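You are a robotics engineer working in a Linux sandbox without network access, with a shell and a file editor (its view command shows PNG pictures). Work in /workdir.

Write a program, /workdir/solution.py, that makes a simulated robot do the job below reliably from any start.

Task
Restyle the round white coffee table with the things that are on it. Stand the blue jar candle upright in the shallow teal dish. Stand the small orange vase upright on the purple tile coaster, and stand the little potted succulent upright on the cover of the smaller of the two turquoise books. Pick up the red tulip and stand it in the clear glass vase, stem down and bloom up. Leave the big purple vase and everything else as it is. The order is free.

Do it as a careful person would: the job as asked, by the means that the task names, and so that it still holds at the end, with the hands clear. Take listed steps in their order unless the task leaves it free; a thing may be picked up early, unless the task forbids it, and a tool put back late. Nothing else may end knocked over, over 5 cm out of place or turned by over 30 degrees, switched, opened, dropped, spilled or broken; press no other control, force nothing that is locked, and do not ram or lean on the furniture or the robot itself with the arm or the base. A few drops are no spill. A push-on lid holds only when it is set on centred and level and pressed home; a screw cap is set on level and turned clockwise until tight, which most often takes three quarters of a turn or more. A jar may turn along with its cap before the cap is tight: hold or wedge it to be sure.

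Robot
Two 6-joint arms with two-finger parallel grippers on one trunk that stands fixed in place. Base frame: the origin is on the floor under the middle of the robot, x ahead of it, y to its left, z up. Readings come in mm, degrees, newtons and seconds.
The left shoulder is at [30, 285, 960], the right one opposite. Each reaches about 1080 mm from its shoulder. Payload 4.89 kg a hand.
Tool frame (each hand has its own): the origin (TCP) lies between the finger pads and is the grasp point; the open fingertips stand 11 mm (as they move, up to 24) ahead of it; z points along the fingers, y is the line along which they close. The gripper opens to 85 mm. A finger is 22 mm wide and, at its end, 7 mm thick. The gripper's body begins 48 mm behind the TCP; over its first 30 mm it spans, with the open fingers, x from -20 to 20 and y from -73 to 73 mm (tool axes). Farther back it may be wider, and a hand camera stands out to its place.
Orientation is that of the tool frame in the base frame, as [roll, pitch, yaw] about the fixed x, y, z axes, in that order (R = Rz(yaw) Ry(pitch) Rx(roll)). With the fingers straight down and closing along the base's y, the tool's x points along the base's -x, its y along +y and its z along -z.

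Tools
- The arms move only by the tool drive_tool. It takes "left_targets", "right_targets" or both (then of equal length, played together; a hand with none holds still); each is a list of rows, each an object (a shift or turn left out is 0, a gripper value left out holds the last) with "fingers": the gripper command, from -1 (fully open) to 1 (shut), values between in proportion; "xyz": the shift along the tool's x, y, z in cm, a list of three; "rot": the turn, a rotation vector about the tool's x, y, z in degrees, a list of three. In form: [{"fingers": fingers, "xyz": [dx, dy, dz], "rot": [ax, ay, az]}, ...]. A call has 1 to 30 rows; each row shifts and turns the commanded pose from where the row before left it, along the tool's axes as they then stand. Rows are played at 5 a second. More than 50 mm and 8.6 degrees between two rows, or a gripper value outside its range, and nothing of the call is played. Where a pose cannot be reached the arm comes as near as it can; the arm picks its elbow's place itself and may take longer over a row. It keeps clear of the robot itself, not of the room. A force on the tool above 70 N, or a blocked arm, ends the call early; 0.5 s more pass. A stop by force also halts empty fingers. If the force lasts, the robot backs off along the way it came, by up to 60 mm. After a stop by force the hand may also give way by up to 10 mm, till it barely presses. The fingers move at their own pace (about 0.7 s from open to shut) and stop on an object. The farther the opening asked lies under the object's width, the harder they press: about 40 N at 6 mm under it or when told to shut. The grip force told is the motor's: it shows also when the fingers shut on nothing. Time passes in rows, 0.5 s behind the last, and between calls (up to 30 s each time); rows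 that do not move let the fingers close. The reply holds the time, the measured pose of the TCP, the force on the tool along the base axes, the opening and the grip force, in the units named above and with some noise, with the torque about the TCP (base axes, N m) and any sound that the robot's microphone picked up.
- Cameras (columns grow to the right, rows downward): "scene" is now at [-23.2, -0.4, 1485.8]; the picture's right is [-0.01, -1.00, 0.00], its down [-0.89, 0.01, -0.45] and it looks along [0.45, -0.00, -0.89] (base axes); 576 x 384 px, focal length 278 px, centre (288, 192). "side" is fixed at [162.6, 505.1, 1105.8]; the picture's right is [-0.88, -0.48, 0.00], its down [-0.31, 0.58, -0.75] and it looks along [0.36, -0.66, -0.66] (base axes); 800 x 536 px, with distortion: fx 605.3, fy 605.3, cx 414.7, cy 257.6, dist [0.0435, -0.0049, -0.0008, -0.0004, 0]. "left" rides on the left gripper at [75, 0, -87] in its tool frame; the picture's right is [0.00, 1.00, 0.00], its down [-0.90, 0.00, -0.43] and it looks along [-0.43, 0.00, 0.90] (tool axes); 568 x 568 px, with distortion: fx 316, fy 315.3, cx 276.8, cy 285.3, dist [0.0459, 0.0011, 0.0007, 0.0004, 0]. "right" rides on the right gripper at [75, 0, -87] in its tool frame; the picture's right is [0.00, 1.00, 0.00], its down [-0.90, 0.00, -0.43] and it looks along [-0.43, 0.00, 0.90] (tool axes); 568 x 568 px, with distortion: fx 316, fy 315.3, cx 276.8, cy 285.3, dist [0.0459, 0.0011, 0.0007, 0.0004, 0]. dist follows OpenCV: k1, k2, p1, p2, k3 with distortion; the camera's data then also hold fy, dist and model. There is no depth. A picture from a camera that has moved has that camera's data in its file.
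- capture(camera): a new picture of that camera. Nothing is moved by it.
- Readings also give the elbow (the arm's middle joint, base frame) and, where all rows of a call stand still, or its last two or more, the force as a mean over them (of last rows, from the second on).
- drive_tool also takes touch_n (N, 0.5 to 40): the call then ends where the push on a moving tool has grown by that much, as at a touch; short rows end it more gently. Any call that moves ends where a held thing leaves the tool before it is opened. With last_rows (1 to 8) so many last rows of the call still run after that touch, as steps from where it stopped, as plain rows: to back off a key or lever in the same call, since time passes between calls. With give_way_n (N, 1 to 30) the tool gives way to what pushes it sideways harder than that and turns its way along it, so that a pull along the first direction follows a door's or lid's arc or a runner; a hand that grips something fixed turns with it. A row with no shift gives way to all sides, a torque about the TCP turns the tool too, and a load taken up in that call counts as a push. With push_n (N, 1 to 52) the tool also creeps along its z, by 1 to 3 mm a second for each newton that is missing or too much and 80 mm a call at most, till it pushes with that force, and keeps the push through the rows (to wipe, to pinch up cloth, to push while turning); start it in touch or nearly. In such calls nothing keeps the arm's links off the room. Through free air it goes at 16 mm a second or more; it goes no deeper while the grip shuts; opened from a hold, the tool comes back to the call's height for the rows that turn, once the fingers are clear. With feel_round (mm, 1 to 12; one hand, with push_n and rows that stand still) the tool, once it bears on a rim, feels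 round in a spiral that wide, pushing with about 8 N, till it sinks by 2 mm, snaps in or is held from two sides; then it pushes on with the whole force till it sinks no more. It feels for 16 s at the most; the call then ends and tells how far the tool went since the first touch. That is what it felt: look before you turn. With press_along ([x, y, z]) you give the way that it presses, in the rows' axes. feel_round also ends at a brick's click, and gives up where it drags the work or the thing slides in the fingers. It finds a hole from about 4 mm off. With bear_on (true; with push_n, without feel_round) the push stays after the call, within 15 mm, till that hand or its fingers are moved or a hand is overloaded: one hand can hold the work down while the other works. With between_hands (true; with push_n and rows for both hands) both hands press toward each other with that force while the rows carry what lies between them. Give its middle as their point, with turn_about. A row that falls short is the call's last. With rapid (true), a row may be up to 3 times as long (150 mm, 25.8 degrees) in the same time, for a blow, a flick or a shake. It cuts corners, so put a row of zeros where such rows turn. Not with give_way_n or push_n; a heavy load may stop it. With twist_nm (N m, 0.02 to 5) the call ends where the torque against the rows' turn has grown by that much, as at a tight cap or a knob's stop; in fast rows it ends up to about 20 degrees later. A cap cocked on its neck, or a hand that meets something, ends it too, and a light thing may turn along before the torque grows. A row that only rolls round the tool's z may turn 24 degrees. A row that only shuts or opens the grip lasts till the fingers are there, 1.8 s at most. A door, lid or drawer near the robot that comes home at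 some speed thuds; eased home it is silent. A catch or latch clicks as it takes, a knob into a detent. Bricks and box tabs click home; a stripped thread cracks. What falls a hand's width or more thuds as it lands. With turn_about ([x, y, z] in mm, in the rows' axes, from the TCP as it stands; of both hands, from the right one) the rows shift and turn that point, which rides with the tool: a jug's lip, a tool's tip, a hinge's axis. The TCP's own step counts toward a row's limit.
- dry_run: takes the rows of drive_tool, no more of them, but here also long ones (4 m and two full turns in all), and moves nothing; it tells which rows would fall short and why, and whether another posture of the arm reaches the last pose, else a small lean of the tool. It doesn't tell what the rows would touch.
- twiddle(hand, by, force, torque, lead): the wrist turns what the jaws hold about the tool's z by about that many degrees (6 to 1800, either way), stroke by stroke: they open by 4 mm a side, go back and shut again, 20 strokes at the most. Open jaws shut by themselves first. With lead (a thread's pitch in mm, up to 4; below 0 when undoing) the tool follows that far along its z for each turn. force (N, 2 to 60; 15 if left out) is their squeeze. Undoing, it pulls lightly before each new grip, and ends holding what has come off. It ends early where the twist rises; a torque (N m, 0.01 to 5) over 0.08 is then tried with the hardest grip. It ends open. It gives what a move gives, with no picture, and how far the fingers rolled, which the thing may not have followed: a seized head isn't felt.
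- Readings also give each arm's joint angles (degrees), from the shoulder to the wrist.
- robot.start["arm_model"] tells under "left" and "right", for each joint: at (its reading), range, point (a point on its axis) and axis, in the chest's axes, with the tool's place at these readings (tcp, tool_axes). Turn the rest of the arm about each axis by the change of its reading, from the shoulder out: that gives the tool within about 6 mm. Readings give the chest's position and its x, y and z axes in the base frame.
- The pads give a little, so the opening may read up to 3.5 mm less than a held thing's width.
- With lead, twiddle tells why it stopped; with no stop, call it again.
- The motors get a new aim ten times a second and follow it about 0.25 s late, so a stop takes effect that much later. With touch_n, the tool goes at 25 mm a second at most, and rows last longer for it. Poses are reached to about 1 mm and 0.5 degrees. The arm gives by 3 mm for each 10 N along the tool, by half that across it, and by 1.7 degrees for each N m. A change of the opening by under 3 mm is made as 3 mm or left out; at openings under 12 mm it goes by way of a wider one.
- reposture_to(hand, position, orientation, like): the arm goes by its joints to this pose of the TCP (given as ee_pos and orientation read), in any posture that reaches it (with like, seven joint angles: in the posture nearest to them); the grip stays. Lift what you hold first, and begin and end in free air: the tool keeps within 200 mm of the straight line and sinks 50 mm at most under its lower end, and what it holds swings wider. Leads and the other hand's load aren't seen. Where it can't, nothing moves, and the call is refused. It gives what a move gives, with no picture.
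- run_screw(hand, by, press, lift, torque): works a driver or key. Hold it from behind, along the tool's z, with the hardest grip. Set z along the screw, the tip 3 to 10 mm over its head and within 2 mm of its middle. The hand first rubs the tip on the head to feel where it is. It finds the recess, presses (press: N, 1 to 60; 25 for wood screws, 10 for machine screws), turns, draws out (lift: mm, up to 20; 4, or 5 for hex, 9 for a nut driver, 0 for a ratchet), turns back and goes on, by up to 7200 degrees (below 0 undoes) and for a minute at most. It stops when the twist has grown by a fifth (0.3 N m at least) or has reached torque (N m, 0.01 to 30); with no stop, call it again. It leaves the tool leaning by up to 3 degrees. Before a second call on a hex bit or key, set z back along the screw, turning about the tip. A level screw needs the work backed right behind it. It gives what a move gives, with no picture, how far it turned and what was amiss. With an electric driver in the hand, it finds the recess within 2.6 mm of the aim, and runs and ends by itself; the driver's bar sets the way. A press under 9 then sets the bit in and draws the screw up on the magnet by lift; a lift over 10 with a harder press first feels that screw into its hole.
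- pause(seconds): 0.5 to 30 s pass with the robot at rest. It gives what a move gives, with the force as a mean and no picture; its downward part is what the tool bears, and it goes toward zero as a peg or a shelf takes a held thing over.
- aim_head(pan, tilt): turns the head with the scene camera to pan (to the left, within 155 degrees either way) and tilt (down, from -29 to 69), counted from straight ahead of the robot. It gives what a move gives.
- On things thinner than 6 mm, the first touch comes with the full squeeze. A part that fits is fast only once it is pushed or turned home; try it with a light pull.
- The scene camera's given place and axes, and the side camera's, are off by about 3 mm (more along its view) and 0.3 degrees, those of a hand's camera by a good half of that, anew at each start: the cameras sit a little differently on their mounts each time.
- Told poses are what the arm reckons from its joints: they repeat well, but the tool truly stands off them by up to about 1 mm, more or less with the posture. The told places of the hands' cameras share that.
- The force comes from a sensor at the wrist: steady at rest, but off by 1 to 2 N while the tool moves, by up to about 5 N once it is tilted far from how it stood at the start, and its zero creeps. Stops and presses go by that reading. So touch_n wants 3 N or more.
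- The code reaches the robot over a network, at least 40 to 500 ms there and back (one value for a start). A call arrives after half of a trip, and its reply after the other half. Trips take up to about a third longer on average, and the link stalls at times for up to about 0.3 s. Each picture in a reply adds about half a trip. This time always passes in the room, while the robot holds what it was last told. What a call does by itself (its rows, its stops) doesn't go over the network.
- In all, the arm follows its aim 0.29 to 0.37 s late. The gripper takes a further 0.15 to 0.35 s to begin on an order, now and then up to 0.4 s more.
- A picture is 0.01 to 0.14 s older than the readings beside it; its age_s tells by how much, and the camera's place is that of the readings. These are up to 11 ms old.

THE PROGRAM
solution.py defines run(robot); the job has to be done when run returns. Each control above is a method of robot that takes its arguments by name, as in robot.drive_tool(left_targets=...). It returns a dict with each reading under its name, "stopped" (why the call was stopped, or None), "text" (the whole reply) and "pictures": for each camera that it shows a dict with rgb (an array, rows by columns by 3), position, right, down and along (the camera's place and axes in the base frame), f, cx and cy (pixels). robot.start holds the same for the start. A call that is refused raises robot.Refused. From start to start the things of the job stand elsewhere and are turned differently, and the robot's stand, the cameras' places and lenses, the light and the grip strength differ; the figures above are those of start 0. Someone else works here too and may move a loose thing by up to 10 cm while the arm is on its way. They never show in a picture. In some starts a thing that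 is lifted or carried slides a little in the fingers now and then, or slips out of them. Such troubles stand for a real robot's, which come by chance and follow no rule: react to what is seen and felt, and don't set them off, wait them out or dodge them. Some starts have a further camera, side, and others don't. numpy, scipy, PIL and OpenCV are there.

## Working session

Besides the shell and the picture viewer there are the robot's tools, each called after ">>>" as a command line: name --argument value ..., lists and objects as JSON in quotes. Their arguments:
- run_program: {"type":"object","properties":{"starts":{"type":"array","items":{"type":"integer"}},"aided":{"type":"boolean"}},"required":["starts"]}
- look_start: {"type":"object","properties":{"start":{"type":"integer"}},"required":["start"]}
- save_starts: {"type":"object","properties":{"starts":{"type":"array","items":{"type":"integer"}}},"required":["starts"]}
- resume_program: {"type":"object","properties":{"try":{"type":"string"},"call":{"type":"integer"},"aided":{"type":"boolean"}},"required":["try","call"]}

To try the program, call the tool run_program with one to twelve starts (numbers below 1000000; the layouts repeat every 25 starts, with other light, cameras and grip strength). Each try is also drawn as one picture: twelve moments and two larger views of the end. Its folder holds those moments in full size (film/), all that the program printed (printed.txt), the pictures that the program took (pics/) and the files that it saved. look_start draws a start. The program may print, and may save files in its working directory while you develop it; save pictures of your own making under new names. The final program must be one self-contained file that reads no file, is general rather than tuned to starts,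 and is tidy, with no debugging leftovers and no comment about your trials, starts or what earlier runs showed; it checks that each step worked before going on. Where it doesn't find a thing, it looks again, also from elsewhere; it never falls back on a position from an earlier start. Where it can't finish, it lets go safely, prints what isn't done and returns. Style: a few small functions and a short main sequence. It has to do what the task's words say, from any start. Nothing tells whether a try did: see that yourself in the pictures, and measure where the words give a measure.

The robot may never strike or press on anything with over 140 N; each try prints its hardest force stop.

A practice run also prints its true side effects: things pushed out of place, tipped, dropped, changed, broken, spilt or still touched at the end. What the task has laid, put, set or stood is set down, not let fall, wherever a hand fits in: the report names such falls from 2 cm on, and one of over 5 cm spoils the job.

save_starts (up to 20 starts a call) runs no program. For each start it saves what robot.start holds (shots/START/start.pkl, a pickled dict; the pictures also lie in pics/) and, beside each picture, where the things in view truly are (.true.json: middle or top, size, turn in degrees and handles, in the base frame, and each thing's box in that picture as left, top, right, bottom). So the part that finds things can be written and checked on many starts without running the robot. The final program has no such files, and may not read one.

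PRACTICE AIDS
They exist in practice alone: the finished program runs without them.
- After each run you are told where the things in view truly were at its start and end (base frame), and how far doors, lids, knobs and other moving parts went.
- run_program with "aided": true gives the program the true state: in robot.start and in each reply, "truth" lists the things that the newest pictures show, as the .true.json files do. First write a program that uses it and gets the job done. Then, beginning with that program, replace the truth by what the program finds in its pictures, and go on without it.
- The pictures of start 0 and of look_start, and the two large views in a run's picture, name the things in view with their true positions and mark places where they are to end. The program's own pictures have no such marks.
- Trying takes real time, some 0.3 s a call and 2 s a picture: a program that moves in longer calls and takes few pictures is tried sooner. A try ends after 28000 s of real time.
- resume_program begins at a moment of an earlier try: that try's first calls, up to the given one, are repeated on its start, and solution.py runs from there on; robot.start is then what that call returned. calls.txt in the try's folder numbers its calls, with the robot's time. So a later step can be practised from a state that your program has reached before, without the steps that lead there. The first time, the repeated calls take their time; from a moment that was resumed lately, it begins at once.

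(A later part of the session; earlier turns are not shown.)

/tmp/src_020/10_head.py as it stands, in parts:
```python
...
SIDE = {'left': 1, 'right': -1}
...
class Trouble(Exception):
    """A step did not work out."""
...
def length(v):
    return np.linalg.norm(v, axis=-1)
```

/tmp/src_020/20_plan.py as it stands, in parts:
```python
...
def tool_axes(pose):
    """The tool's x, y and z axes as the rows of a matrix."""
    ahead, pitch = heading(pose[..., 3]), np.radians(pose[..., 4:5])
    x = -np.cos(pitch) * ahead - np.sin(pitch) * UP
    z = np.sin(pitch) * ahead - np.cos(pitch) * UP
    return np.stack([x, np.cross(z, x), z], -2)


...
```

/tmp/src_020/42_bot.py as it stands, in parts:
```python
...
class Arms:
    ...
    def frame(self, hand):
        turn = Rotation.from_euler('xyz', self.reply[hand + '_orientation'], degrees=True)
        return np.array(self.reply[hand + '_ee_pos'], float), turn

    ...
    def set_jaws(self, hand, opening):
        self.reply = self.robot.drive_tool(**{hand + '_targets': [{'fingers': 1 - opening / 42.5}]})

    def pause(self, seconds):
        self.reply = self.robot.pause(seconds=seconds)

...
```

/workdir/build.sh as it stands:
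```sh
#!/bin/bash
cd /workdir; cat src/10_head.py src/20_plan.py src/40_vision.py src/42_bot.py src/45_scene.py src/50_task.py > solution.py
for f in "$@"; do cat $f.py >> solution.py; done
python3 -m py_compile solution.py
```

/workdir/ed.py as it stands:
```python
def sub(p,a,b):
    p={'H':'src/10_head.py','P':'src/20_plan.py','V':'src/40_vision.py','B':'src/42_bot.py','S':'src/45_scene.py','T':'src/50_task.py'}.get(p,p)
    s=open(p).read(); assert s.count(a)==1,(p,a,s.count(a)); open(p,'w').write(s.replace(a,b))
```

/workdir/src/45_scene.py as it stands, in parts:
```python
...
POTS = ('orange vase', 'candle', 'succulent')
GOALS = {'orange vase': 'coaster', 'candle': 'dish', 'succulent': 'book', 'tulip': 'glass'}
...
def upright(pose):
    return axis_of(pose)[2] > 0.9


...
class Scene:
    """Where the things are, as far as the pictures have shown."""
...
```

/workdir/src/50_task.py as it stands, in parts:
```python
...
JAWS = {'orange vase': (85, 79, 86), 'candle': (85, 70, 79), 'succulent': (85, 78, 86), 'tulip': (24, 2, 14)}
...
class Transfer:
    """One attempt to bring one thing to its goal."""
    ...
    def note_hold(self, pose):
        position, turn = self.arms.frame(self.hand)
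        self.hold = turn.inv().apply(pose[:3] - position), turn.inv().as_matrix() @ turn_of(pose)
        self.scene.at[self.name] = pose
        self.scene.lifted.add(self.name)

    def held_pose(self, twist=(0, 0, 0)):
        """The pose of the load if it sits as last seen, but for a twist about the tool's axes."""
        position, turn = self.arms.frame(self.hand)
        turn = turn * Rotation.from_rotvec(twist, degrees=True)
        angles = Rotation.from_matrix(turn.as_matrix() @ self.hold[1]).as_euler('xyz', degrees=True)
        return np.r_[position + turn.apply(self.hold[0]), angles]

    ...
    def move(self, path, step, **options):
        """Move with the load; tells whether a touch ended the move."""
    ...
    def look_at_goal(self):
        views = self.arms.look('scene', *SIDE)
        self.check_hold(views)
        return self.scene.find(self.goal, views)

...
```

```bash
cd /workdir && cat dev.py; echo ------; cat slip.py; echo ------; cat sm.py; echo -----; cat rg.py; echo -----; cat ly.py; echo ----; cat up.py; echo ----; cat rv.py
```

```text
import pickle as _pk, time as _tm, traceback as _tb
np.set_printoptions(suppress=True,precision=1,linewidth=220)
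_print=print
def log(*a):
    with open('log.txt','a') as f: f.write(' '.join(('%.2f'%x if isinstance(x,(float,np.floating)) else str(x)) for x in a)+'\n')
def print(*a):
    if a[0]!='Taking the': log('PRINT',*a)
_N={'orange vase':'small orange vase','candle':'jar candle','succulent':'succulent','dish':'teal dish','coaster':'tile coaster','glass':'glass vase','purple vase':'purple vase','book':'Sea Glass book','big book':'Coastal Houses book','tulip':'red tulip','bloom':'red tulip'}
_S={'k':0,'truth':{},'calls':0}
class _R:
    def __init__(s,r):
        s.r=r; s.start=r.start; s.Refused=r.Refused
        if 'left' not in r.start.get('pictures',{}) or 'right' not in r.start.get('pictures',{}):
            s.start=dict(r.pause(seconds=.5)); s.start['pictures']={h:r.capture(camera=h)['pictures'][h] for h in SIDE}
    def __getattr__(s,n):
        def f(**k):
            o=getattr(s.r,n)(**k); _S['calls']+=1; _S['last']=o
            for t in o.get('truth',[]):
                if 'centre' in t: _S['truth'][t['name']]=t
            h=[l for l in o['text'].split('\n') if 'heard' in l]
            if h: log('      SOUND',h)
            return o
        return f
def _err(name,pose):
    t=_S['truth'].get(_N.get(name))
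    if not t: return ''
    e=(placed(np.array([[11.,0,0]]),pose)[0] if name=='tulip' else pose[:3])-t['centre']; return 'err %s tilt %s%s'%(e,t['tilt'],' BIG' if length(e)>9 and name!='bloom' else '')
_look=Arms.look
def _l(self,*cams):
    out=[]
    for c in cams:
        v=_look(self,c)[0]; _S['k']+=1; v.k=_S['k']; out.append(v)
        _pk.dump(dict(pic=_S['last']['pictures'][c],eye=v.eye,axes=v.axes,open=(v.open*255).astype(np.uint8),truth=dict(_S['truth']),reply={k:x for k,x in self.reply.items() if k not in('pictures','truth')}),open('%03d_%s.pkl'%(v.k,c),'wb'))
    return out
Arms.look=_l
_fit=Scene.find
def _f(self,name,views,anywhere=False):
    ok=_fit(self,name,views,anywhere)
    if name not in self.at: log('    fit',name,[v.k for v in views],'[0 0 0 0 0 0] 0.00 err [0 0 0] NOTFOUND'); return ok
    p=self.at[name]; s=match([v.behind(self.in_front(name,v)) for v in views],name,p[None],.7)[0]; e=_err(name,p)
    if not ok or not _S.get('survey') or 'BIG' in e or s<THINGS[name][1]+.04 or (name in POTS and not upright(p)): log('    fit',name,[v.k for v in views],p,s,e,'' if ok else 'NOTFOUND','LYING'*(name in POTS and not upright(p)))
    return ok
Scene.find=_f
_sv=survey
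def survey(arms,scene):
    _S['survey']=1; t0=_tm.process_time(); _sv(arms,scene); _S['survey']=0
    log('SURVEY t',arms.reply['time'],'pic',_S['k'],'cpu %.0f'%(_tm.process_time()-t0),'missing',scene.missing,'done',[n for n in GOALS if scene.done(n)],scene.at.get('bloom',''))
    _pk.dump(dict(scene.at),open('%03d_scene_at.pk'%_S['k'],'wb'))
_fo=Arms.follow
def _g(self,hand,path,step=40.0,**o):
    s=_fo(self,hand,path,step,**o); r=self.reply
    log('  #%d'%_S['calls'],r['time'],hand[0],self.pose(hand),'F',r[hand+'_wrist_force'],'w',r[hand+'_gripper_width'],('STOP '+s[:75]) if s else ''); return s
Arms.follow=_g
_sj=Arms.set_jaws
def _j(self,hand,o): _sj(self,hand,o); log('  #%d'%_S['calls'],'jaws',o,'->',self.width(hand),self.reply[hand+'_grasp_force'],self.reply[hand+'_wrist_force'])
Arms.set_jaws=_j
_ch=Transfer.choose
def _c(self): _ch(self); log('CHOOSE',self.name,self.goal,self.hand,self.grip,self.offset,self.pick,self.place)
Transfer.choose=_c
_hold=Transfer.check_hold
def _h(self,views):
    d=_hold(self,views); p=self.scene.at[self.name]
    log('    hold',self.name,[v.k for v in views],'slid',d,p,match(views,self.name,p[None],.7)[0],_err(self.name,p)); return d
Transfer.check_hold=_h
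_run=run
def run(robot):
    t0=_tm.time()
    try: _run(_R(robot))
    except Exception: log(_tb.format_exc()); raise
    finally: log('END real %.0f cpu %.0f'%(_tm.time()-t0,_tm.process_time()))
------
# practice only: open the jaws once somewhere on the way of each thing in SLIP; only things in DO are handled
_carry=Transfer.carry; _slipped=set()
def _cy(self,pose):
    if self.name in _slipped or self.name not in SLIP: return _carry(self,pose)
    _slipped.add(self.name); rng=np.random.default_rng(int(abs(pose[:2]).sum()*10)); move=self.move
    def part(path,step,**o):
        f=rng.uniform(.5 if self.name=='candle' else .25,.9); move(path[:int(41*f)],step); log('TIP',self.name,f,self.arms.pose(self.hand))
        self.arms.set_jaws(self.hand,85 if self.name in POTS else 30); self.arms.pause(3); self.hold=None; raise Trouble('staged slip')
    self.move=part
    try: _carry(self,pose)
    finally: self.move=move
Transfer.carry=_cy
_done=Scene.done
Scene.done=lambda s,n: n not in DO or _done(s,n)
------
import sys,re,glob
for d in sys.argv[1:]:
  for d in sorted(glob.glob('runs/'+d)):
    print('==',d); o=[]
    for l in open(d+'/log.txt').read().split('\n'):
        if l.startswith('CHOOSE'):
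            m=re.match(r'CHOOSE (.*?) (\w+) (left|right) \(\S+ (\S+),',l); o.append('[%s>%s %s%s]'%(m[1][:4],m[2][:4],m[3][0],m[4]))
        elif l.startswith('PRINT'): o.append('!'+l[6:60])
        elif l.startswith('SURVEY'):
            m=re.search(r'pic (\d+).*missing (\[.*?\])',l); o.append('S%s%s'%(m[1],'' if m[2]=='[]' else m[2]))
        elif 'SOUND' in l: o.append(l.strip()[6:50])
        elif l.startswith('END') : o.append(l)
        elif l.startswith('Traceback'): o.append('CRASH')
        elif 'hold' in l:
            m=re.search(r'hold (.*?) \[(\d+).*slid (\S+) \[.*?\] (\S+) err (\[.*?\])',l)
            e=[float(x) for x in m[5][1:-1].split()]; n=sum(x*x for x in e)**.5
            if (float(m[3])>(6 if m[1]!='tulip' else 25)) or n>(7 if m[1]!='tulip' else 18) or float(m[4])<.3: o.append('hold%s:slid%.0f,s%.2f,e%.0f'%(m[2],float(m[3]),float(m[4]),n))
        elif ' fit ' in l and 'err' in l:
            m=re.search(r'fit (.*?) \[(\d+).*?\] \[.*?\] (\S+) err (\[.*?\])',l); e=[float(x) for x in m[4][1:-1].split()]; n=sum(x*x for x in e)**.5
            if n>12 or (m[1]=='glass' and float(m[3])<.19) or 'NOTF' in l or 'LYING' in l: o.append('fit%s:%s,s%s,e%.0f%s'%(m[2],m[1][:6],m[3],n,'NOT'*('NOTF' in l)+'LYING'*('LYING' in l)))
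        elif 'STOP' in l and 'changed by as much' not in l: o.append(l.split()[0]+l[l.index('STOP')+4:][-45:])
    print(' '.join(o))
-----
# replay finds of logged runs with prior = truth + noise (mode 0) or moved (mode 1)
from rv import *
mode=int(sys.argv[1]); runs=[r.split('/')[-1] for a in sys.argv[2:] for r in sorted(glob.glob('runs/'+a))]
rng=np.random.default_rng(1); R={}
for run in runs:
    held=None
    for l in open('runs/%s/log.txt'%run):
        if l.startswith('SURVEY'): held=None
        m=re.match(r'    (fit|hold) (.*?) \[([\d, ]+)\].*?\[(.*?)\]',l)
        if not m: continue
        name=m[2]; ks=eval('[%s]'%m[3]); p=np.array(m[4].split(),float)
        if m[1]=='hold': held=(name,p,ks,'BIG' in l and name=='tulip' and length(np.array(re.search(r'err \[(.*?)\]',l)[1].split(),float))>20); continue
        if len(ks)>1 and (held is None or held[2]!=ks or held[3]): continue
        if name not in NAMES: continue
        V=[lv(run,k) for k in ks]; T=V[-1].truth; sc=Scene(); sc.at=at(run,ks[0])
        for n in POTS+('book','big book'):
            if NAMES[n] in T and (n in POTS or ks[0]<4): sc.at[n][:3]=T[NAMES[n]]['centre']
        sc.at['book'][:3]=T[NAMES['book']]['centre']; sc.at['book'][5]=86
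        if NAMES['big book'] in T: sc.at['big book'][:3]=T[NAMES['big book']]['centre']; sc.at['big book'][5]=92
        if len(ks)>1: sc.at[held[0]]=held[1]
        true=np.array(T[NAMES[name]]['centre'],float); sc.at[name][:3]=true
        if name=='tulip': sc.at[name][3:]=[-87,0,T['red tulip']['yaw']-98]; true=placed(np.array([[-11.,0,0]]),sc.at[name])[0]; sc.at[name][:3]=true
        a=rng.uniform(0,360); sc.at[name][:3]+=heading(np.array(a))*(rng.uniform(50,95) if mode else 4)
        ok=sc.find(name,V); e=length(sc.at[name][:2]-true[:2]); s=match([v.behind(sc.in_front(name,v)) for v in V],name,sc.at[name][None],.7)[0]
        low=bool(len(ks)>1 and V[0].reply[('left' if V[0].reply['left_grasp_force']>5 else 'right')+'_ee_pos'][2]<true[2]+(250 if name=='glass' else 80))
        R.setdefault(name+' low'*low,[]).append((ok,e,s))
        if not ok or e>10: print(run,ks,name,'low'*low,ok,'e%.0f s%.2f'%(e,s),end=' | ')
print()
for n,a in R.items():
    a=np.array(a); g=a[a[:,0]>0]; print(n,len(a),'found',len(g),'err',np.percentile(g[:,1],[50,90,100]),'score',(100*np.percentile(g[:,2],[0,10,50])).round())
-----
from rv import *
import re
C=[]
for d in sorted(glob.glob('runs/01[679]_*')+glob.glob('runs/02*')):
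    run=d[5:]; seen=set()
    for k in [int(x) for x in re.findall(r'SURVEY t \S+ pic (\d+)',open(d+'/log.txt').read())]:
        T=pickle.load(open(glob.glob('%s/%03d_*.pkl'%(d,k))[0],'rb'))['truth']
        for n in POTS:
            t=T.get(NAMES[n])
            if t and t['tilt']>10 and t['centre'][2]>400 and (n,tuple(np.round(np.array(t['centre'])/8))) not in seen: seen.add((n,tuple(np.round(np.array(t['centre'])/8)))); C.append((run,k,n))
C=[c for c in C if c[2] in (sys.argv[2:] or POTS)]
for run,k,name in C[int(sys.argv[1])::2]:
    sc=Scene(); sc.at=at(run,k); was=sc.at[name].copy(); V=[lv(run,k-j) for j in (2,1,0)]; T=V[-1].truth[NAMES[name]]
    sc.at[name]=np.r_[np.array(T['centre'])+[40,30,50],0,0,0.]; sc.lifted.add(name); t0=time.time(); ok=sc.find(name,V,True); p=sc.at[name]
    tilt=np.degrees(np.arccos(axis_of(p)[2]))
    print(run[1:3],run[-2:],k,name[:4],'tilt',T['tilt'],'fit %.0f'%tilt,'e',(p[:3]-T['centre']).round(),'s%.2f'%match(V,name,p[None],.7)[0],'yaw %.0f was %.0f'%(p[5]%360,was[5]%360),'%.0fs'%(time.time()-t0),'' if ok else 'NOT','<<<'*int(abs(tilt-T['tilt'])>9 or length(p[:3]-T['centre'])>8))
----
# margin of the standing fit over the lying fit for things that truly stand
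from rv import *
part=int(sys.argv[1]); R={}
C=[('021_start77',13),('021_start64',13),('019_start53',75)]+[(d[5:],k) for d in sorted(glob.glob('runs/020_*')+glob.glob('runs/015_*')) for k in [int(x) for x in re.findall(r'SURVEY t \S+ pic (\d+)',open(d+'/log.txt').read())][::4]]
for i,(run,k) in list(enumerate(C))[part::2]:
    V0=[lv(run,k-j) for j in (2,1,0)]; T=V0[-1].truth
    for n in POTS:
        t=T[NAMES[n]]
        if t['tilt']>5: continue
        sc=Scene(); sc.at=at(run,k); sc.at[n]=np.r_[t['centre'],0,0,0.]; V=V0 if k==3 else [v.behind(sc.in_front(n,v)) for v in V0]
        (p,a),(q,b)=[sc.fit(n,V,sc.at[n]+3,60,l) for l in (False,True)]
        R.setdefault(n,[]).append(b-a)
        if b-a>.02: print(run,k,n,'up %.2f'%a,p[:3]-t['centre'],'lying %.2f'%b,q[:3]-t['centre'],'tilt %.0f'%q[3])
for n in R: print(n,len(R[n]),(100*np.percentile(R[n],[0,50,90,100])).round(1))
----
exec(''.join(open(f'/workdir/src/{n}.py').read() for n in ('10_head','20_plan','40_vision','42_bot','45_scene','50_task')))
import pickle,glob,time,sys
from mont import mont
np.set_printoptions(suppress=True,precision=1,linewidth=200)
NAMES={'orange vase':'small orange vase','candle':'jar candle','succulent':'succulent','dish':'teal dish','coaster':'tile coaster','glass':'glass vase','purple vase':'purple vase','book':'Sea Glass book','big book':'Coastal Houses book','tulip':'red tulip'}
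def lv(run,k):
    f=glob.glob('/workdir/runs/%s/%03d_*.pkl'%(run,k))[0]; d=pickle.load(open(f,'rb'))
    cam=f.split('_')[-1][:-4]; f0=sorted(glob.glob('/workdir/runs/%s/*_%s.pkl'%(run,cam)))[0]
    v=View(d['pic'],d['eye'],d['axes'],colour_cast(pickle.load(open(f0,'rb'))['pic'])); v.open=d['open'].astype(np.float32)/255; v.truth=d['truth']; v.reply=d['reply']; v.k=k; v.cam=f.split('_')[-1][:-4]
    return v
def at(run,k):
    fs=[f for f in sorted(glob.glob('/workdir/runs/%s/*_scene_at.pk'%run)) if int(f.split('/')[-1][:3])<=k]
    return pickle.load(open(fs[-1],'rb'))
def base(v): return ((np.clip(v.rgb,0,1)*(.5+.5*v.open[...,None]))[...,::-1]*255).astype(np.uint8).copy()
def draw(v,name,pose,im=None,col=(0,255,0)):
    if im is None: im=base(v)
    for kind,c,w,pts in MODELS[name]:
        px=v.project(placed(pts,np.array(pose,float)[None])); px=px[0] if kind=='dots' else outline(px)[0][0]
        for q in px:
            if abs(q).max()<2000: cv2.circle(im,tuple((q*16).astype(int)),20,col,-1,cv2.LINE_AA,4)
    return im
import re
def fitof(run,k):
    for l in open('/workdir/runs/%s/log.txt'%run):
        m=re.match(r'    (?:fit|hold) (.*?) \[([\d, ]+)\].*?\[(.*?)\]',l)
        if m and k in eval('[%s]'%m[2]): yield m[1],np.array(m[3].split(),float)
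def crop(v,im,p,mm=230):
    c=v.project(np.array(p[:3],float)); r=int(mm*v.scale(np.array(p[:3],float))); return cv2.getRectSubPix(im,(2*r,2*r),tuple(map(float,c)))
def draw2(v,name,pose,im,col,z=1):
    for kind,c,w,pts in MODELS[name]:
        px=v.project(placed(pts,np.array(pose,float)[None])); px=px[0] if kind=='dots' else outline(px)[0][0]
        for q in px[::2]:
            if abs(q).max()<2000: cv2.circle(im,tuple((((q+.5)*z-.5)*16).astype(int)),24,col,-1,cv2.LINE_AA,4)
def show(run,k,held,mm=230,fits=None):
    v=lv(run,k); F=fits or list(fitof(run,k)); p=F[0][1]; z=1 if v.cam==held else max(1,round(210/(mm*v.scale(p[:3]))))
    im=cv2.resize(base(v),None,fx=z,fy=z,interpolation=cv2.INTER_CUBIC)
    for (n,q),col in zip(F,[(255,0,255),(255,255,0),(0,255,0)]*9): draw2(v,n,q,im,col,z)
    if v.cam!=held:
        r=int(mm*z*v.scale(p[:3])); im=cv2.getRectSubPix(im,(2*r,2*r),tuple(map(float,np.clip(v.project(p[:3])*z,0,568*z))))
    return im
```

```bash
cd /workdir && rm -rf /tmp/src_022 && cp -r src /tmp/src_022 && python3 - <<'EOF'
from ed import sub
sub('B','''    """The robot's hands and cameras, its last readings, and what each hand was last told."""''','''    """The robot's hands and cameras, and its last readings."""''')
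sub('B','''        self.aim = {hand: self.frame(hand) for hand in SIDE}
''','')
sub('B','''    def pose(self, hand, frame=None):
        position, turn = frame or self.frame(hand)
''','''    def pose(self, hand):
        position, turn = self.frame(hand)
''')
sub('B','''self.pose(hand, self.aim[hand]), path''','''self.pose(hand), path''')
sub('B','''        for first in range(0, len(poses), 30):
            rows = [self.row(hand, pose) for pose in poses[first:first + 30]]
            try:
                self.reply = self.robot.drive_tool(**{hand + '_targets': rows}, **options)
            except self.robot.Refused as refusal:
                self.aim[hand] = self.frame(hand)
                return str(refusal)
            if not self.reply['stopped'] and length(self.frame(hand)[0] - self.aim[hand][0]) > 8:
                return 'the %s arm fell short' % hand
            self.aim[hand] = self.frame(hand)
            if self.reply['stopped']:
                return self.reply['stopped']
        return None

    def row(self, hand, pose):
        position, turn = self.aim[hand]
        new_turn = Rotation.from_matrix(tool_axes(pose).T)
        self.aim[hand] = pose[:3], new_turn
        return {'xyz': (turn.inv().apply(pose[:3] - position) / 10).tolist(),
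                'rot': (turn.inv() * new_turn).as_rotvec(degrees=True).tolist()}
''','''        for part in np.split(poses, range(30, len(poses), 30)):
            targets = {hand + '_targets': list(self.rows(hand, part))}
            try:
                self.reply = self.robot.drive_tool(**targets, **options)
            except self.robot.Refused as refusal:
                return str(refusal)
            if self.reply['stopped']:
                return self.reply['stopped']
            if length(self.frame(hand)[0] - part[-1, :3]) > 8:
                return 'the %s arm fell short' % hand
        return None

    def rows(self, hand, poses):
        position, turn = self.frame(hand)
        for pose in poses:
            new_turn = Rotation.from_matrix(tool_axes(pose).T)
            yield {'xyz': (turn.inv().apply(pose[:3] - position) / 10).tolist(),
                   'rot': (turn.inv() * new_turn).as_rotvec(degrees=True).tolist()}
            position, turn = pose[:3], new_turn
''')
sub('T','''< 0.6 * JAWS[self.name][1]:
            self.hold = None
''','''< 0.6 * JAWS[self.name][1]:
            self.note_hold(self.held_pose())
            self.hold = None
''')
sub('S','''            if best is not None and (name not in POTS or upright(best)):
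''','''            if best is not None and (name not in POTS or upright(best) and score > 0.42):
''')
sub('T','''        self.arms, self.scene, self.name, self.goal = arms, scene, name, GOALS[name]
''','''        self.arms, self.scene, self.name, self.goal, self.tries = arms, scene, name, GOALS[name], tries
''')
sub('T','''            if not self.look_at_goal():
''','''            if not self.look_at_goal() and not self.tries:
''')
EOF
cat > slip.py <<'EOF'
# practice only: open the jaws once somewhere on the way of each thing in SLIP; only things in DO are handled
_carry=Transfer.carry; _slipped=set()
def _cy(self,pose):
    if self.name in _slipped or self.name not in SLIP: return _carry(self,pose)
    _slipped.add(self.name); rng=np.random.default_rng(int(abs(pose[:2]).sum()*10)); move=self.move
    def part(path,step,**o):
        f=rng.uniform(.5 if self.name=='candle' else .25,.9); move(path[:int(41*f)],step); log('TIP',self.name,f,self.arms.pose(self.hand))
        self.arms.set_jaws(self.hand,85 if self.name in POTS else 30); self.arms.pause(3); self.note_hold(self.held_pose()); self.hold=None; raise Trouble('staged slip')
    self.move=part
    try: _carry(self,pose)
    finally: self.move=move
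Transfer.carry=_cy
_done=Scene.done
Scene.done=lambda s,n: n not in DO or _done(s,n)
EOF
grep -h "fit \(orange vase\|candle\|succulent\)" runs/020_*/log.txt runs/015_*/log.txt | grep -v LYING | head -5; ./build.sh dev; (python3 ly.py 0 > /tmp/ly0.txt & python3 ly.py 1 > /tmp/ly1.txt; wait); cat /tmp/ly0.txt /tmp/ly1.txt | grep -c . ; cat /tmp/ly0.txt /tmp/ly1.txt | grep '<<<\|NOT'
```

```text
    fit orange vase [4] [848.2 131.  502.    0.    0.    0. ] 0.53 err [-1.8 -0.   0. ] tilt 0  
    fit orange vase [5] [848.4 131.  502.    0.    0.    0. ] 0.52 err [-1.6  0.   0. ] tilt 0  
    fit orange vase [6] [847.5 131.9 502.    0.    0.    0. ] 0.53 err [-2.5  0.9  0. ] tilt 0  
    fit candle [20] [571.    4.7 444.5   0.    0.    0. ] 0.52 err [0.  0.7 0.5] tilt 0  
    fit candle [21] [570.6   4.3 444.5   0.    0.    0. ] 0.51 err [-0.4  0.3  0.5] tilt 0  
0Traceback (most recent call last):
Traceback (most recent call last):
  File "/workdir/ly.py", line 6, in <module>
    for k in [int(x) for x in re.findall(r'SURVEY t \S+ pic (\d+)',open(d+'/log.txt').read())]:
                                                                   ~~~~^^^^^^^^^^^^^^
FileNotFoundError: [Errno 2] No such file or directory: 'runs/023_start56/log.txt'
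  File "/workdir/ly.py", line 6, in <module>
    for k in [int(x) for x in re.findall(r'SURVEY t \S+ pic (\d+)',open(d+'/log.txt').read())]:
                                                                   ~~~~^^^^^^^^^^^^^^
FileNotFoundError: [Errno 2] No such file or directory: 'runs/023_start56/log.txt'
```

```bash
cd /workdir && sed -i "s/glob.glob('runs\/02\*')/glob.glob('runs\/02[0-2]_*')/" ly.py && (python3 ly.py 0 > /tmp/ly0.txt & python3 ly.py 1 > /tmp/ly1.txt; wait); cat /tmp/ly0.txt /tmp/ly1.txt | grep -c . ; cat /tmp/ly0.txt /tmp/ly1.txt | grep '<<<\|NOT'
```

```text
64
17 54 27 succ tilt 79 fit 66 e [ 3.  4. -2.] s0.50 yaw 48 was 39 3s  <<<
19 53 13 oran tilt 111 fit 92 e [0. 6. 6.] s0.62 yaw 332 was 133 6s  <<<
19 53 49 oran tilt 180 fit 178 e [-1.  2.  9.] s0.63 yaw 277 was 45 6s  <<<
17 57 10 oran tilt 16 fit 0 e [-1. -1. -4.] s0.60 yaw 0 was 0 2s  <<<
19 53 33 oran tilt 119 fit 121 e [-0.  4.  8.] s0.64 yaw 145 was 330 6s  <<<
22 66 122 cand tilt 89 fit 52 e [ -9.  -4. -11.] s0.41 yaw 137 was 137 2s  <<<
```

>>> run_program --starts '[68,69,71,73,75,76,77,80,81,83,84,85]' --aided true

```text
start 68: the program ran to its end; ended at 333 s after 149 calls; force stops 0; side effects: none; picture: runs/024_start68/film.png
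truly, at the start (base frame, mm): jar candle middle [581.0, -34.0, 444.0], turned -128.0 degrees; teal dish middle [565.0, 105.0, 418.0], turned -90.0 degrees; small orange vase middle [850.0, 95.0, 502.0], turned -90.0 degrees; tile coaster middle [578.0, 255.0, 408.0], turned 4.0 degrees; succulent middle [730.0, -270.0, 454.0], turned -90.0 degrees; Sea Glass book middle [855.0, 115.0, 445.0], turned -94.0 degrees; red tulip middle [456.0, -10.0, 421.0], turned -90.0 degrees; glass vase top [594.0, -221.0, 414.0], turned -61.0 degrees; glass vase middle [594.0, -221.0, 512.0], turned -61.0 degrees; flowering branch middle [853.0, -104.0, 676.0], turned -90.0 degrees; purple vase middle [850.0, -126.0, 540.0], turned -90.0 degrees; Coastal Houses book middle [820.0, 135.0, 419.0], turned -88.0 degrees
truly, at the end (base frame, mm): jar candle middle [564.0, 106.0, 450.0], turned -127.0 degrees; teal dish middle [565.0, 105.0, 418.0], turned -90.0 degrees; small orange vase middle [579.0, 253.0, 462.0], turned -126.0 degrees; tile coaster middle [578.0, 255.0, 408.0], turned 4.0 degrees; succulent middle [824.0, 116.0, 506.0], turned -160.0 degrees; Sea Glass book middle [855.0, 115.0, 445.0], turned -94.0 degrees; red tulip middle [595.0, -242.0, 587.0], turned -56.0 degrees

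start 69: the program ran to its end; ended at 319 s after 147 calls; force stops 0; side effects: none; picture: runs/024_start69/film.png
truly, at the start (base frame, mm): jar candle middle [652.0, -108.0, 444.0], turned 14.0 degrees; teal dish middle [515.0, 105.0, 418.0], turned -90.0 degrees; small orange vase middle [800.0, 95.0, 502.0], turned -90.0 degrees; tile coaster middle [545.0, 258.0, 408.0], turned -160.0 degrees; succulent middle [680.0, -270.0, 454.0], turned -90.0 degrees; Sea Glass book middle [805.0, 115.0, 445.0], turned -94.0 degrees; red tulip middle [406.0, -10.0, 421.0], turned -90.0 degrees; glass vase top [550.0, -230.0, 414.0], turned -90.0 degrees; glass vase middle [550.0, -230.0, 512.0], turned -90.0 degrees; Coastal Houses book middle [770.0, 135.0, 419.0], turned -88.0 degrees; flowering branch middle [803.0, -104.0, 676.0], turned -90.0 degrees; purple vase middle [800.0, -126.0, 540.0], turned -90.0 degrees
truly, at the end (base frame, mm): jar candle middle [514.0, 106.0, 450.0], turned 36.0 degrees; teal dish middle [515.0, 105.0, 418.0], turned -90.0 degrees; small orange vase middle [544.0, 257.0, 462.0], turned -127.0 degrees; tile coaster middle [545.0, 258.0, 408.0], turned -160.0 degrees; succulent middle [788.0, 115.0, 506.0], turned 169.0 degrees; Sea Glass book middle [805.0, 115.0, 445.0], turned -94.0 degrees; red tulip middle [557.0, -234.0, 589.0], turned -29.0 degrees

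start 71: the program ran to its end; ended at 311 s after 148 calls; force stops 0; side effects: none; picture: runs/024_start71/film.png
truly, at the start (base frame, mm): jar candle middle [572.0, -49.0, 444.0], turned -22.0 degrees; teal dish middle [565.0, 108.0, 418.0], turned -90.0 degrees; small orange vase middle [850.0, 98.0, 502.0], turned -90.0 degrees; tile coaster middle [590.0, 287.0, 408.0], turned -98.0 degrees; succulent middle [730.0, -267.0, 454.0], turned -90.0 degrees; Sea Glass book middle [855.0, 118.0, 445.0], turned -94.0 degrees; red tulip middle [456.0, -7.0, 421.0], turned -90.0 degrees; glass vase middle [600.0, -227.0, 512.0], turned -90.0 degrees; flowering branch middle [853.0, -101.0, 676.0], turned -90.0 degrees; purple vase middle [850.0, -123.0, 540.0], turned -90.0 degrees; Coastal Houses book middle [820.0, 138.0, 419.0], turned -88.0 degrees
truly, at the end (base frame, mm): jar candle middle [565.0, 109.0, 450.0], turned -22.0 degrees; teal dish middle [565.0, 108.0, 418.0], turned -90.0 degrees; small orange vase middle [595.0, 290.0, 462.0], turned -64.0 degrees; tile coaster middle [590.0, 287.0, 408.0], turned -98.0 degrees; succulent middle [823.0, 120.0, 506.0], turned -170.0 degrees; Sea Glass book middle [855.0, 118.0, 445.0], turned -94.0 degrees; red tulip middle [606.0, -244.0, 587.0], turned -58.0 degrees

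start 73: the program ran to its end; ended at 265 s after 138 calls; force stops 0; side effects: none; picture: runs/024_start73/film.png
truly, at the start (base frame, mm): jar candle middle [545.0, -162.0, 444.0], turned 95.0 degrees; teal dish middle [565.0, 42.0, 418.0], turned -90.0 degrees; small orange vase middle [850.0, 32.0, 502.0], turned -90.0 degrees; tile coaster middle [585.0, 206.0, 408.0], turned -152.0 degrees; succulent middle [730.0, -333.0, 454.0], turned -90.0 degrees; Sea Glass book middle [855.0, 52.0, 445.0], turned -94.0 degrees; red tulip middle [456.0, -73.0, 421.0], turned -90.0 degrees; glass vase middle [600.0, -293.0, 512.0], turned -90.0 degrees; Coastal Houses book middle [820.0, 72.0, 419.0], turned -88.0 degrees; purple vase middle [850.0, -189.0, 540.0], turned -90.0 degrees; flowering branch middle [853.0, -167.0, 676.0], turned -90.0 degrees
truly, at the end (base frame, mm): jar candle middle [562.0, 43.0, 450.0], turned 96.0 degrees; teal dish middle [565.0, 42.0, 418.0], turned -90.0 degrees; small orange vase middle [584.0, 208.0, 462.0], turned -60.0 degrees; tile coaster middle [585.0, 206.0, 408.0], turned -152.0 degrees; succulent middle [841.0, 52.0, 506.0], turned 170.0 degrees; Sea Glass book middle [855.0, 52.0, 445.0], turned -94.0 degrees; red tulip middle [601.0, -314.0, 587.0], turned -57.0 degrees

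start 75: the program ran to its end; ended at 300 s after 162 calls; force stops 0; side effects: none; picture: runs/024_start75/film.png
truly, at the start (base frame, mm): jar candle middle [582.0, -183.0, 444.0], turned 110.0 degrees; teal dish middle [465.0, 16.0, 418.0], turned -90.0 degrees; small orange vase middle [750.0, 6.0, 502.0], turned -90.0 degrees; tile coaster middle [500.0, 161.0, 408.0], turned -90.0 degrees; succulent middle [630.0, -359.0, 454.0], turned -90.0 degrees; Sea Glass book middle [755.0, 26.0, 445.0], turned -94.0 degrees; red tulip middle [356.0, -99.0, 421.0], turned -90.0 degrees; glass vase top [500.0, -319.0, 414.0], turned -90.0 degrees; glass vase middle [500.0, -319.0, 512.0], turned -90.0 degrees; flowering branch middle [753.0, -193.0, 676.0], turned -90.0 degrees; purple vase middle [750.0, -215.0, 540.0], turned -90.0 degrees; Coastal Houses book middle [720.0, 46.0, 419.0], turned -88.0 degrees
truly, at the end (base frame, mm): jar candle middle [465.0, 17.0, 450.0], turned 110.0 degrees; teal dish middle [465.0, 16.0, 418.0], turned -90.0 degrees; small orange vase middle [496.0, 157.0, 462.0], turned -86.0 degrees; tile coaster middle [500.0, 161.0, 408.0], turned -90.0 degrees; succulent middle [757.0, 28.0, 506.0], turned 170.0 degrees; Sea Glass book middle [755.0, 26.0, 445.0], turned -94.0 degrees; red tulip middle [505.0, -336.0, 586.0], turned -66.0 degrees; flowering branch middle [753.0, -193.0, 676.0], turned -90.0 degrees; glass vase middle [500.0, -319.0, 512.0], turned -90.0 degrees

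start 76: the program ran to its end; ended at 272 s after 147 calls; force stops 0; side effects: none; picture: runs/024_start76/film.png
truly, at the start (base frame, mm): jar candle middle [672.0, -104.0, 444.0], turned -51.0 degrees; teal dish middle [627.0, 55.0, 418.0], turned -90.0 degrees; small orange vase middle [912.0, 45.0, 502.0], turned -90.0 degrees; tile coaster middle [662.0, 200.0, 408.0], turned -90.0 degrees; succulent middle [792.0, -320.0, 454.0], turned -90.0 degrees; Sea Glass book middle [917.0, 65.0, 445.0], turned -94.0 degrees; red tulip middle [518.0, -60.0, 421.0], turned -90.0 degrees; glass vase middle [662.0, -280.0, 512.0], turned -90.0 degrees; flowering branch middle [915.0, -154.0, 676.0], turned -90.0 degrees; purple vase middle [912.0, -176.0, 540.0], turned -90.0 degrees; Coastal Houses book middle [882.0, 85.0, 419.0], turned -88.0 degrees
truly, at the end (base frame, mm): jar candle middle [627.0, 56.0, 450.0], turned -56.0 degrees; teal dish middle [627.0, 55.0, 418.0], turned -90.0 degrees; small orange vase middle [664.0, 197.0, 462.0], turned -108.0 degrees; tile coaster middle [662.0, 200.0, 408.0], turned -90.0 degrees; succulent middle [896.0, 46.0, 506.0], turned -170.0 degrees; Sea Glass book middle [917.0, 65.0, 445.0], turned -94.0 degrees; red tulip middle [663.0, -300.0, 587.0], turned -61.0 degrees

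start 77: the program ran to its end; ended at 285 s after 162 calls; force stops 0; side effects: none; picture: runs/024_start77/film.png
truly, at the start (base frame, mm): jar candle middle [571.0, 4.0, 444.0], turned 56.0 degrees; teal dish middle [565.0, 141.0, 418.0], turned -90.0 degrees; small orange vase middle [850.0, 131.0, 502.0], turned -90.0 degrees; tile coaster middle [616.0, 315.0, 408.0], turned -106.0 degrees; succulent middle [730.0, -234.0, 454.0], turned -90.0 degrees; Sea Glass book middle [855.0, 151.0, 445.0], turned -94.0 degrees; red tulip middle [456.0, 26.0, 421.0], turned -90.0 degrees; glass vase middle [612.0, -204.0, 512.0], turned -2.0 degrees; Coastal Houses book middle [820.0, 171.0, 419.0], turned -88.0 degrees; flowering branch middle [853.0, -68.0, 676.0], turned -90.0 degrees; purple vase middle [850.0, -90.0, 540.0], turned -90.0 degrees
truly, at the end (base frame, mm): jar candle middle [566.0, 143.0, 450.0], turned 60.0 degrees; teal dish middle [565.0, 141.0, 418.0], turned -90.0 degrees; small orange vase middle [618.0, 316.0, 462.0], turned -56.0 degrees; tile coaster middle [616.0, 315.0, 408.0], turned -106.0 degrees; succulent middle [836.0, 131.0, 506.0], turned 160.0 degrees; Sea Glass book middle [855.0, 151.0, 445.0], turned -94.0 degrees; red tulip middle [613.0, -225.0, 587.0], turned -58.0 degrees

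start 80: the program ran to its end; ended at 273 s after 148 calls; force stops 0; side effects: none; picture: runs/024_start80/film.png
truly, at the start (base frame, mm): jar candle middle [615.0, -70.0, 444.0], turned 142.0 degrees; teal dish middle [565.0, 120.0, 418.0], turned -90.0 degrees; small orange vase middle [850.0, 110.0, 502.0], turned -90.0 degrees; tile coaster middle [573.0, 291.0, 408.0], turned 86.0 degrees; succulent middle [730.0, -255.0, 454.0], turned -90.0 degrees; Sea Glass book middle [855.0, 130.0, 445.0], turned -94.0 degrees; red tulip middle [456.0, 5.0, 421.0], turned -90.0 degrees; glass vase middle [600.0, -215.0, 512.0], turned -90.0 degrees; purple vase middle [850.0, -111.0, 540.0], turned -90.0 degrees; flowering branch middle [853.0, -89.0, 676.0], turned -90.0 degrees; Coastal Houses book middle [820.0, 150.0, 419.0], turned -88.0 degrees
truly, at the end (base frame, mm): jar candle middle [564.0, 121.0, 450.0], turned 139.0 degrees; teal dish middle [565.0, 120.0, 418.0], turned -90.0 degrees; small orange vase middle [570.0, 288.0, 462.0], turned -125.0 degrees; tile coaster middle [573.0, 291.0, 408.0], turned 86.0 degrees; succulent middle [825.0, 131.0, 506.0], turned -169.0 degrees; Sea Glass book middle [855.0, 130.0, 445.0], turned -94.0 degrees; red tulip middle [604.0, -234.0, 587.0], turned -59.0 degrees

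start 81: the program ran to its end; ended at 258 s after 148 calls; force stops 0; side effects: none; picture: runs/024_start81/film.png
truly, at the start (base frame, mm): jar candle middle [445.0, -90.0, 444.0], turned -89.0 degrees; teal dish middle [465.0, 106.0, 418.0], turned -90.0 degrees; small orange vase middle [750.0, 96.0, 502.0], turned -90.0 degrees; tile coaster middle [524.0, 254.0, 408.0], turned -78.0 degrees; succulent middle [630.0, -269.0, 454.0], turned -90.0 degrees; Sea Glass book middle [755.0, 116.0, 445.0], turned -94.0 degrees; red tulip middle [356.0, -9.0, 421.0], turned -90.0 degrees; glass vase top [500.0, -229.0, 414.0], turned -90.0 degrees; glass vase middle [500.0, -229.0, 512.0], turned -90.0 degrees; flowering branch middle [753.0, -103.0, 676.0], turned -90.0 degrees; Coastal Houses book middle [720.0, 136.0, 419.0], turned -88.0 degrees; purple vase middle [750.0, -125.0, 540.0], turned -90.0 degrees
truly, at the end (base frame, mm): jar candle middle [463.0, 107.0, 450.0], turned -91.0 degrees; teal dish middle [465.0, 106.0, 418.0], turned -90.0 degrees; small orange vase middle [518.0, 247.0, 462.0], turned -102.0 degrees; tile coaster middle [524.0, 254.0, 408.0], turned -78.0 degrees; succulent middle [743.0, 115.0, 506.0], turned 170.0 degrees; Sea Glass book middle [755.0, 116.0, 445.0], turned -94.0 degrees; red tulip middle [507.0, -247.0, 587.0], turned -47.0 degrees; glass vase middle [500.0, -229.0, 512.0], turned -90.0 degrees

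start 83: the program ran to its end; ended at 326 s after 161 calls; force stops 0; side effects: none; picture: runs/024_start83/film.png
truly, at the start (base frame, mm): jar candle middle [663.0, -143.0, 444.0], turned -51.0 degrees; teal dish middle [606.0, 30.0, 418.0], turned 0.0 degrees; small orange vase middle [850.0, 44.0, 502.0], turned -90.0 degrees; tile coaster middle [604.0, 212.0, 408.0], turned 59.0 degrees; succulent middle [730.0, -321.0, 454.0], turned -90.0 degrees; Sea Glass book middle [855.0, 64.0, 445.0], turned -94.0 degrees; red tulip middle [414.0, -28.0, 421.0], turned 90.0 degrees; glass vase middle [600.0, -281.0, 512.0], turned -90.0 degrees; purple vase middle [850.0, -177.0, 540.0], turned -90.0 degrees; flowering branch middle [853.0, -155.0, 676.0], turned -90.0 degrees; Coastal Houses book middle [820.0, 84.0, 419.0], turned -88.0 degrees
truly, at the end (base frame, mm): jar candle middle [607.0, 31.0, 450.0], turned -67.0 degrees; teal dish middle [606.0, 30.0, 418.0], turned 0.0 degrees; small orange vase middle [604.0, 207.0, 462.0], turned -75.0 degrees; tile coaster middle [604.0, 212.0, 408.0], turned 59.0 degrees; succulent middle [841.0, 66.0, 506.0], turned 178.0 degrees; Sea Glass book middle [855.0, 64.0, 445.0], turned -94.0 degrees; red tulip middle [596.0, -261.0, 587.0], turned 129.0 degrees

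start 84: the program ran to its end; ended at 265 s after 140 calls; force stops 0; side effects: none; picture: runs/024_start84/film.png
truly, at the start (base frame, mm): jar candle middle [749.0, -101.0, 444.0], turned -29.0 degrees; teal dish middle [654.0, 137.0, 418.0], turned 80.0 degrees; small orange vase middle [906.0, 95.0, 502.0], turned -90.0 degrees; tile coaster middle [687.0, 293.0, 408.0], turned 4.0 degrees; succulent middle [786.0, -270.0, 454.0], turned -90.0 degrees; Sea Glass book middle [911.0, 115.0, 445.0], turned -94.0 degrees; red tulip middle [512.0, -10.0, 421.0], turned -90.0 degrees; glass vase top [676.0, -253.0, 414.0], turned 91.0 degrees; glass vase middle [676.0, -253.0, 512.0], turned 91.0 degrees; flowering branch middle [909.0, -104.0, 676.0], turned -90.0 degrees; purple vase middle [906.0, -126.0, 540.0], turned -90.0 degrees; Coastal Houses book middle [876.0, 135.0, 419.0], turned -88.0 degrees
truly, at the end (base frame, mm): jar candle middle [653.0, 138.0, 450.0], turned -31.0 degrees; teal dish middle [654.0, 137.0, 418.0], turned 80.0 degrees; small orange vase middle [691.0, 295.0, 462.0], turned -60.0 degrees; tile coaster middle [687.0, 293.0, 408.0], turned 4.0 degrees; succulent middle [889.0, 96.0, 506.0], turned 174.0 degrees; Sea Glass book middle [911.0, 115.0, 445.0], turned -94.0 degrees; red tulip middle [682.0, -270.0, 587.0], turned -58.0 degrees

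start 85: the program ran to its end; ended at 263 s after 148 calls; force stops 0; side effects: none; picture: runs/024_start85/film.png
truly, at the start (base frame, mm): jar candle middle [653.0, -113.0, 444.0], turned -21.0 degrees; teal dish middle [515.0, 101.0, 418.0], turned -90.0 degrees; small orange vase middle [800.0, 91.0, 502.0], turned -90.0 degrees; tile coaster middle [568.0, 291.0, 408.0], turned -95.0 degrees; succulent middle [680.0, -274.0, 454.0], turned -90.0 degrees; Sea Glass book middle [805.0, 111.0, 445.0], turned -94.0 degrees; red tulip middle [406.0, -14.0, 421.0], turned -90.0 degrees; glass vase top [556.0, -258.0, 414.0], turned 3.0 degrees; flowering branch middle [803.0, -108.0, 676.0], turned -90.0 degrees; purple vase middle [800.0, -130.0, 540.0], turned -90.0 degrees; glass vase middle [556.0, -258.0, 512.0], turned 3.0 degrees; Coastal Houses book middle [770.0, 131.0, 419.0], turned -88.0 degrees
truly, at the end (base frame, mm): jar candle middle [513.0, 102.0, 450.0], turned -22.0 degrees; teal dish middle [515.0, 101.0, 418.0], turned -90.0 degrees; small orange vase middle [564.0, 287.0, 462.0], turned -130.0 degrees; tile coaster middle [568.0, 291.0, 408.0], turned -95.0 degrees; succulent middle [792.0, 111.0, 506.0], turned 140.0 degrees; Sea Glass book middle [805.0, 111.0, 445.0], turned -94.0 degrees; red tulip middle [563.0, -275.0, 587.0], turned -57.0 degrees
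```

```bash
cd /workdir; rm -rf /tmp/src_024; cp -r src /tmp/src_024; python3 sm.py '024_*'
```

```text
== runs/024_start68
S3 [oran>coas l45] S19 [cand>dish l30] [cand>dish r30] hold35:slid0,s0.23,e2 S40 [succ>book r45] S56 [tuli>glas r55] S72 !All four things stand in their places. END real 562 cpu 72
== runs/024_start69
S3 [oran>coas l45] S19 [cand>dish l30] [cand>dish l30] S40 [succ>book r45] S56 [tuli>glas r55] fit67:glass,s0.18,e1 S72 !All four things stand in their places. END real 536 cpu 73
== runs/024_start71
S3 [oran>coas l45] [oran>coas l45] S24 [cand>dish l30] S40 [succ>book r45] S56 [tuli>glas r55] S72 !All four things stand in their places. END real 572 cpu 75
== runs/024_start73
S3 [oran>coas l45] S19 [cand>dish r30] S35 [succ>book r45] S51 [tuli>glas r55] S67 !All four things stand in their places. END real 490 cpu 70
== runs/024_start75
S3 [oran>coas l45] #16the held thing left the tool; the commanded p !Trouble: stopped in row 5 (left hand): the held thing  S10 [oran>coas l35] S26 [cand>dish l30] hold37:slid0,s0.24,e2 S42 [succ>book r45] S58 [tuli>glas r75] fit69:glass,s0.18,e8 #158 the right arm fell short !Trouble: the right arm fell short #162 the right arm fell short !Trouble: the right arm fell short S74 !All four things stand in their places. END real 590 cpu 83
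== runs/024_start76
S3 [oran>coas l45] [oran>coas l45] S24 [cand>dish r30] S40 [succ>book r45] S56 [tuli>glas r55] S72 !All four things stand in their places. END real 553 cpu 74
== runs/024_start77
S3 [oran>coas l45] S19 [cand>dish l30] hold24:slid26,s0.54,e1 !Trouble: it has slid too far in the jaws S29 [cand>dish l15] S45 [succ>book r45] hold53:slid2,s0.47,e8 hold56:slid0,s0.46,e7 S61 [tuli>glas r55] hold72:slid7,s0.41,e19 fit72:glass,s0.15,e3 S77 !All four things stand in their places. END real 545 cpu 81
== runs/024_start80
S3 [oran>coas l35] [oran>coas l45] S24 [cand>dish l30] hold35:slid0,s0.26,e1 S40 [succ>book r45] S56 [tuli>glas r55] S72 !All four things stand in their places. END real 538 cpu 74
== runs/024_start81
S3 [oran>coas l45] [oran>coas l45] S24 [cand>dish l15] S40 [succ>book r45] S56 [tuli>glas l65] S72 !All four things stand in their places. END real 518 cpu 74
== runs/024_start83
S3 [oran>coas l45] #16the held thing left the tool; the commanded p !Trouble: stopped in row 5 (left hand): the held thing  S10 [oran>coas l35] S26 [cand>dish r30] S42 [succ>book r45] S58 [tuli>glas r65] S74 !All four things stand in their places. END real 596 cpu 83
== runs/024_start84
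S3 [oran>coas l45] S19 [cand>dish l30] S35 [succ>book r45] hold43:slid9,s0.48,e4 S51 [tuli>glas r55] fit62:glass,s0.17,e2 S67 !All four things stand in their places. END real 512 cpu 70
== runs/024_start85
S3 [oran>coas l45] [oran>coas l45] S24 [cand>dish l30] S40 [succ>book r45] S56 [tuli>glas r55] S72 !All four things stand in their places. END real 536 cpu 74
```

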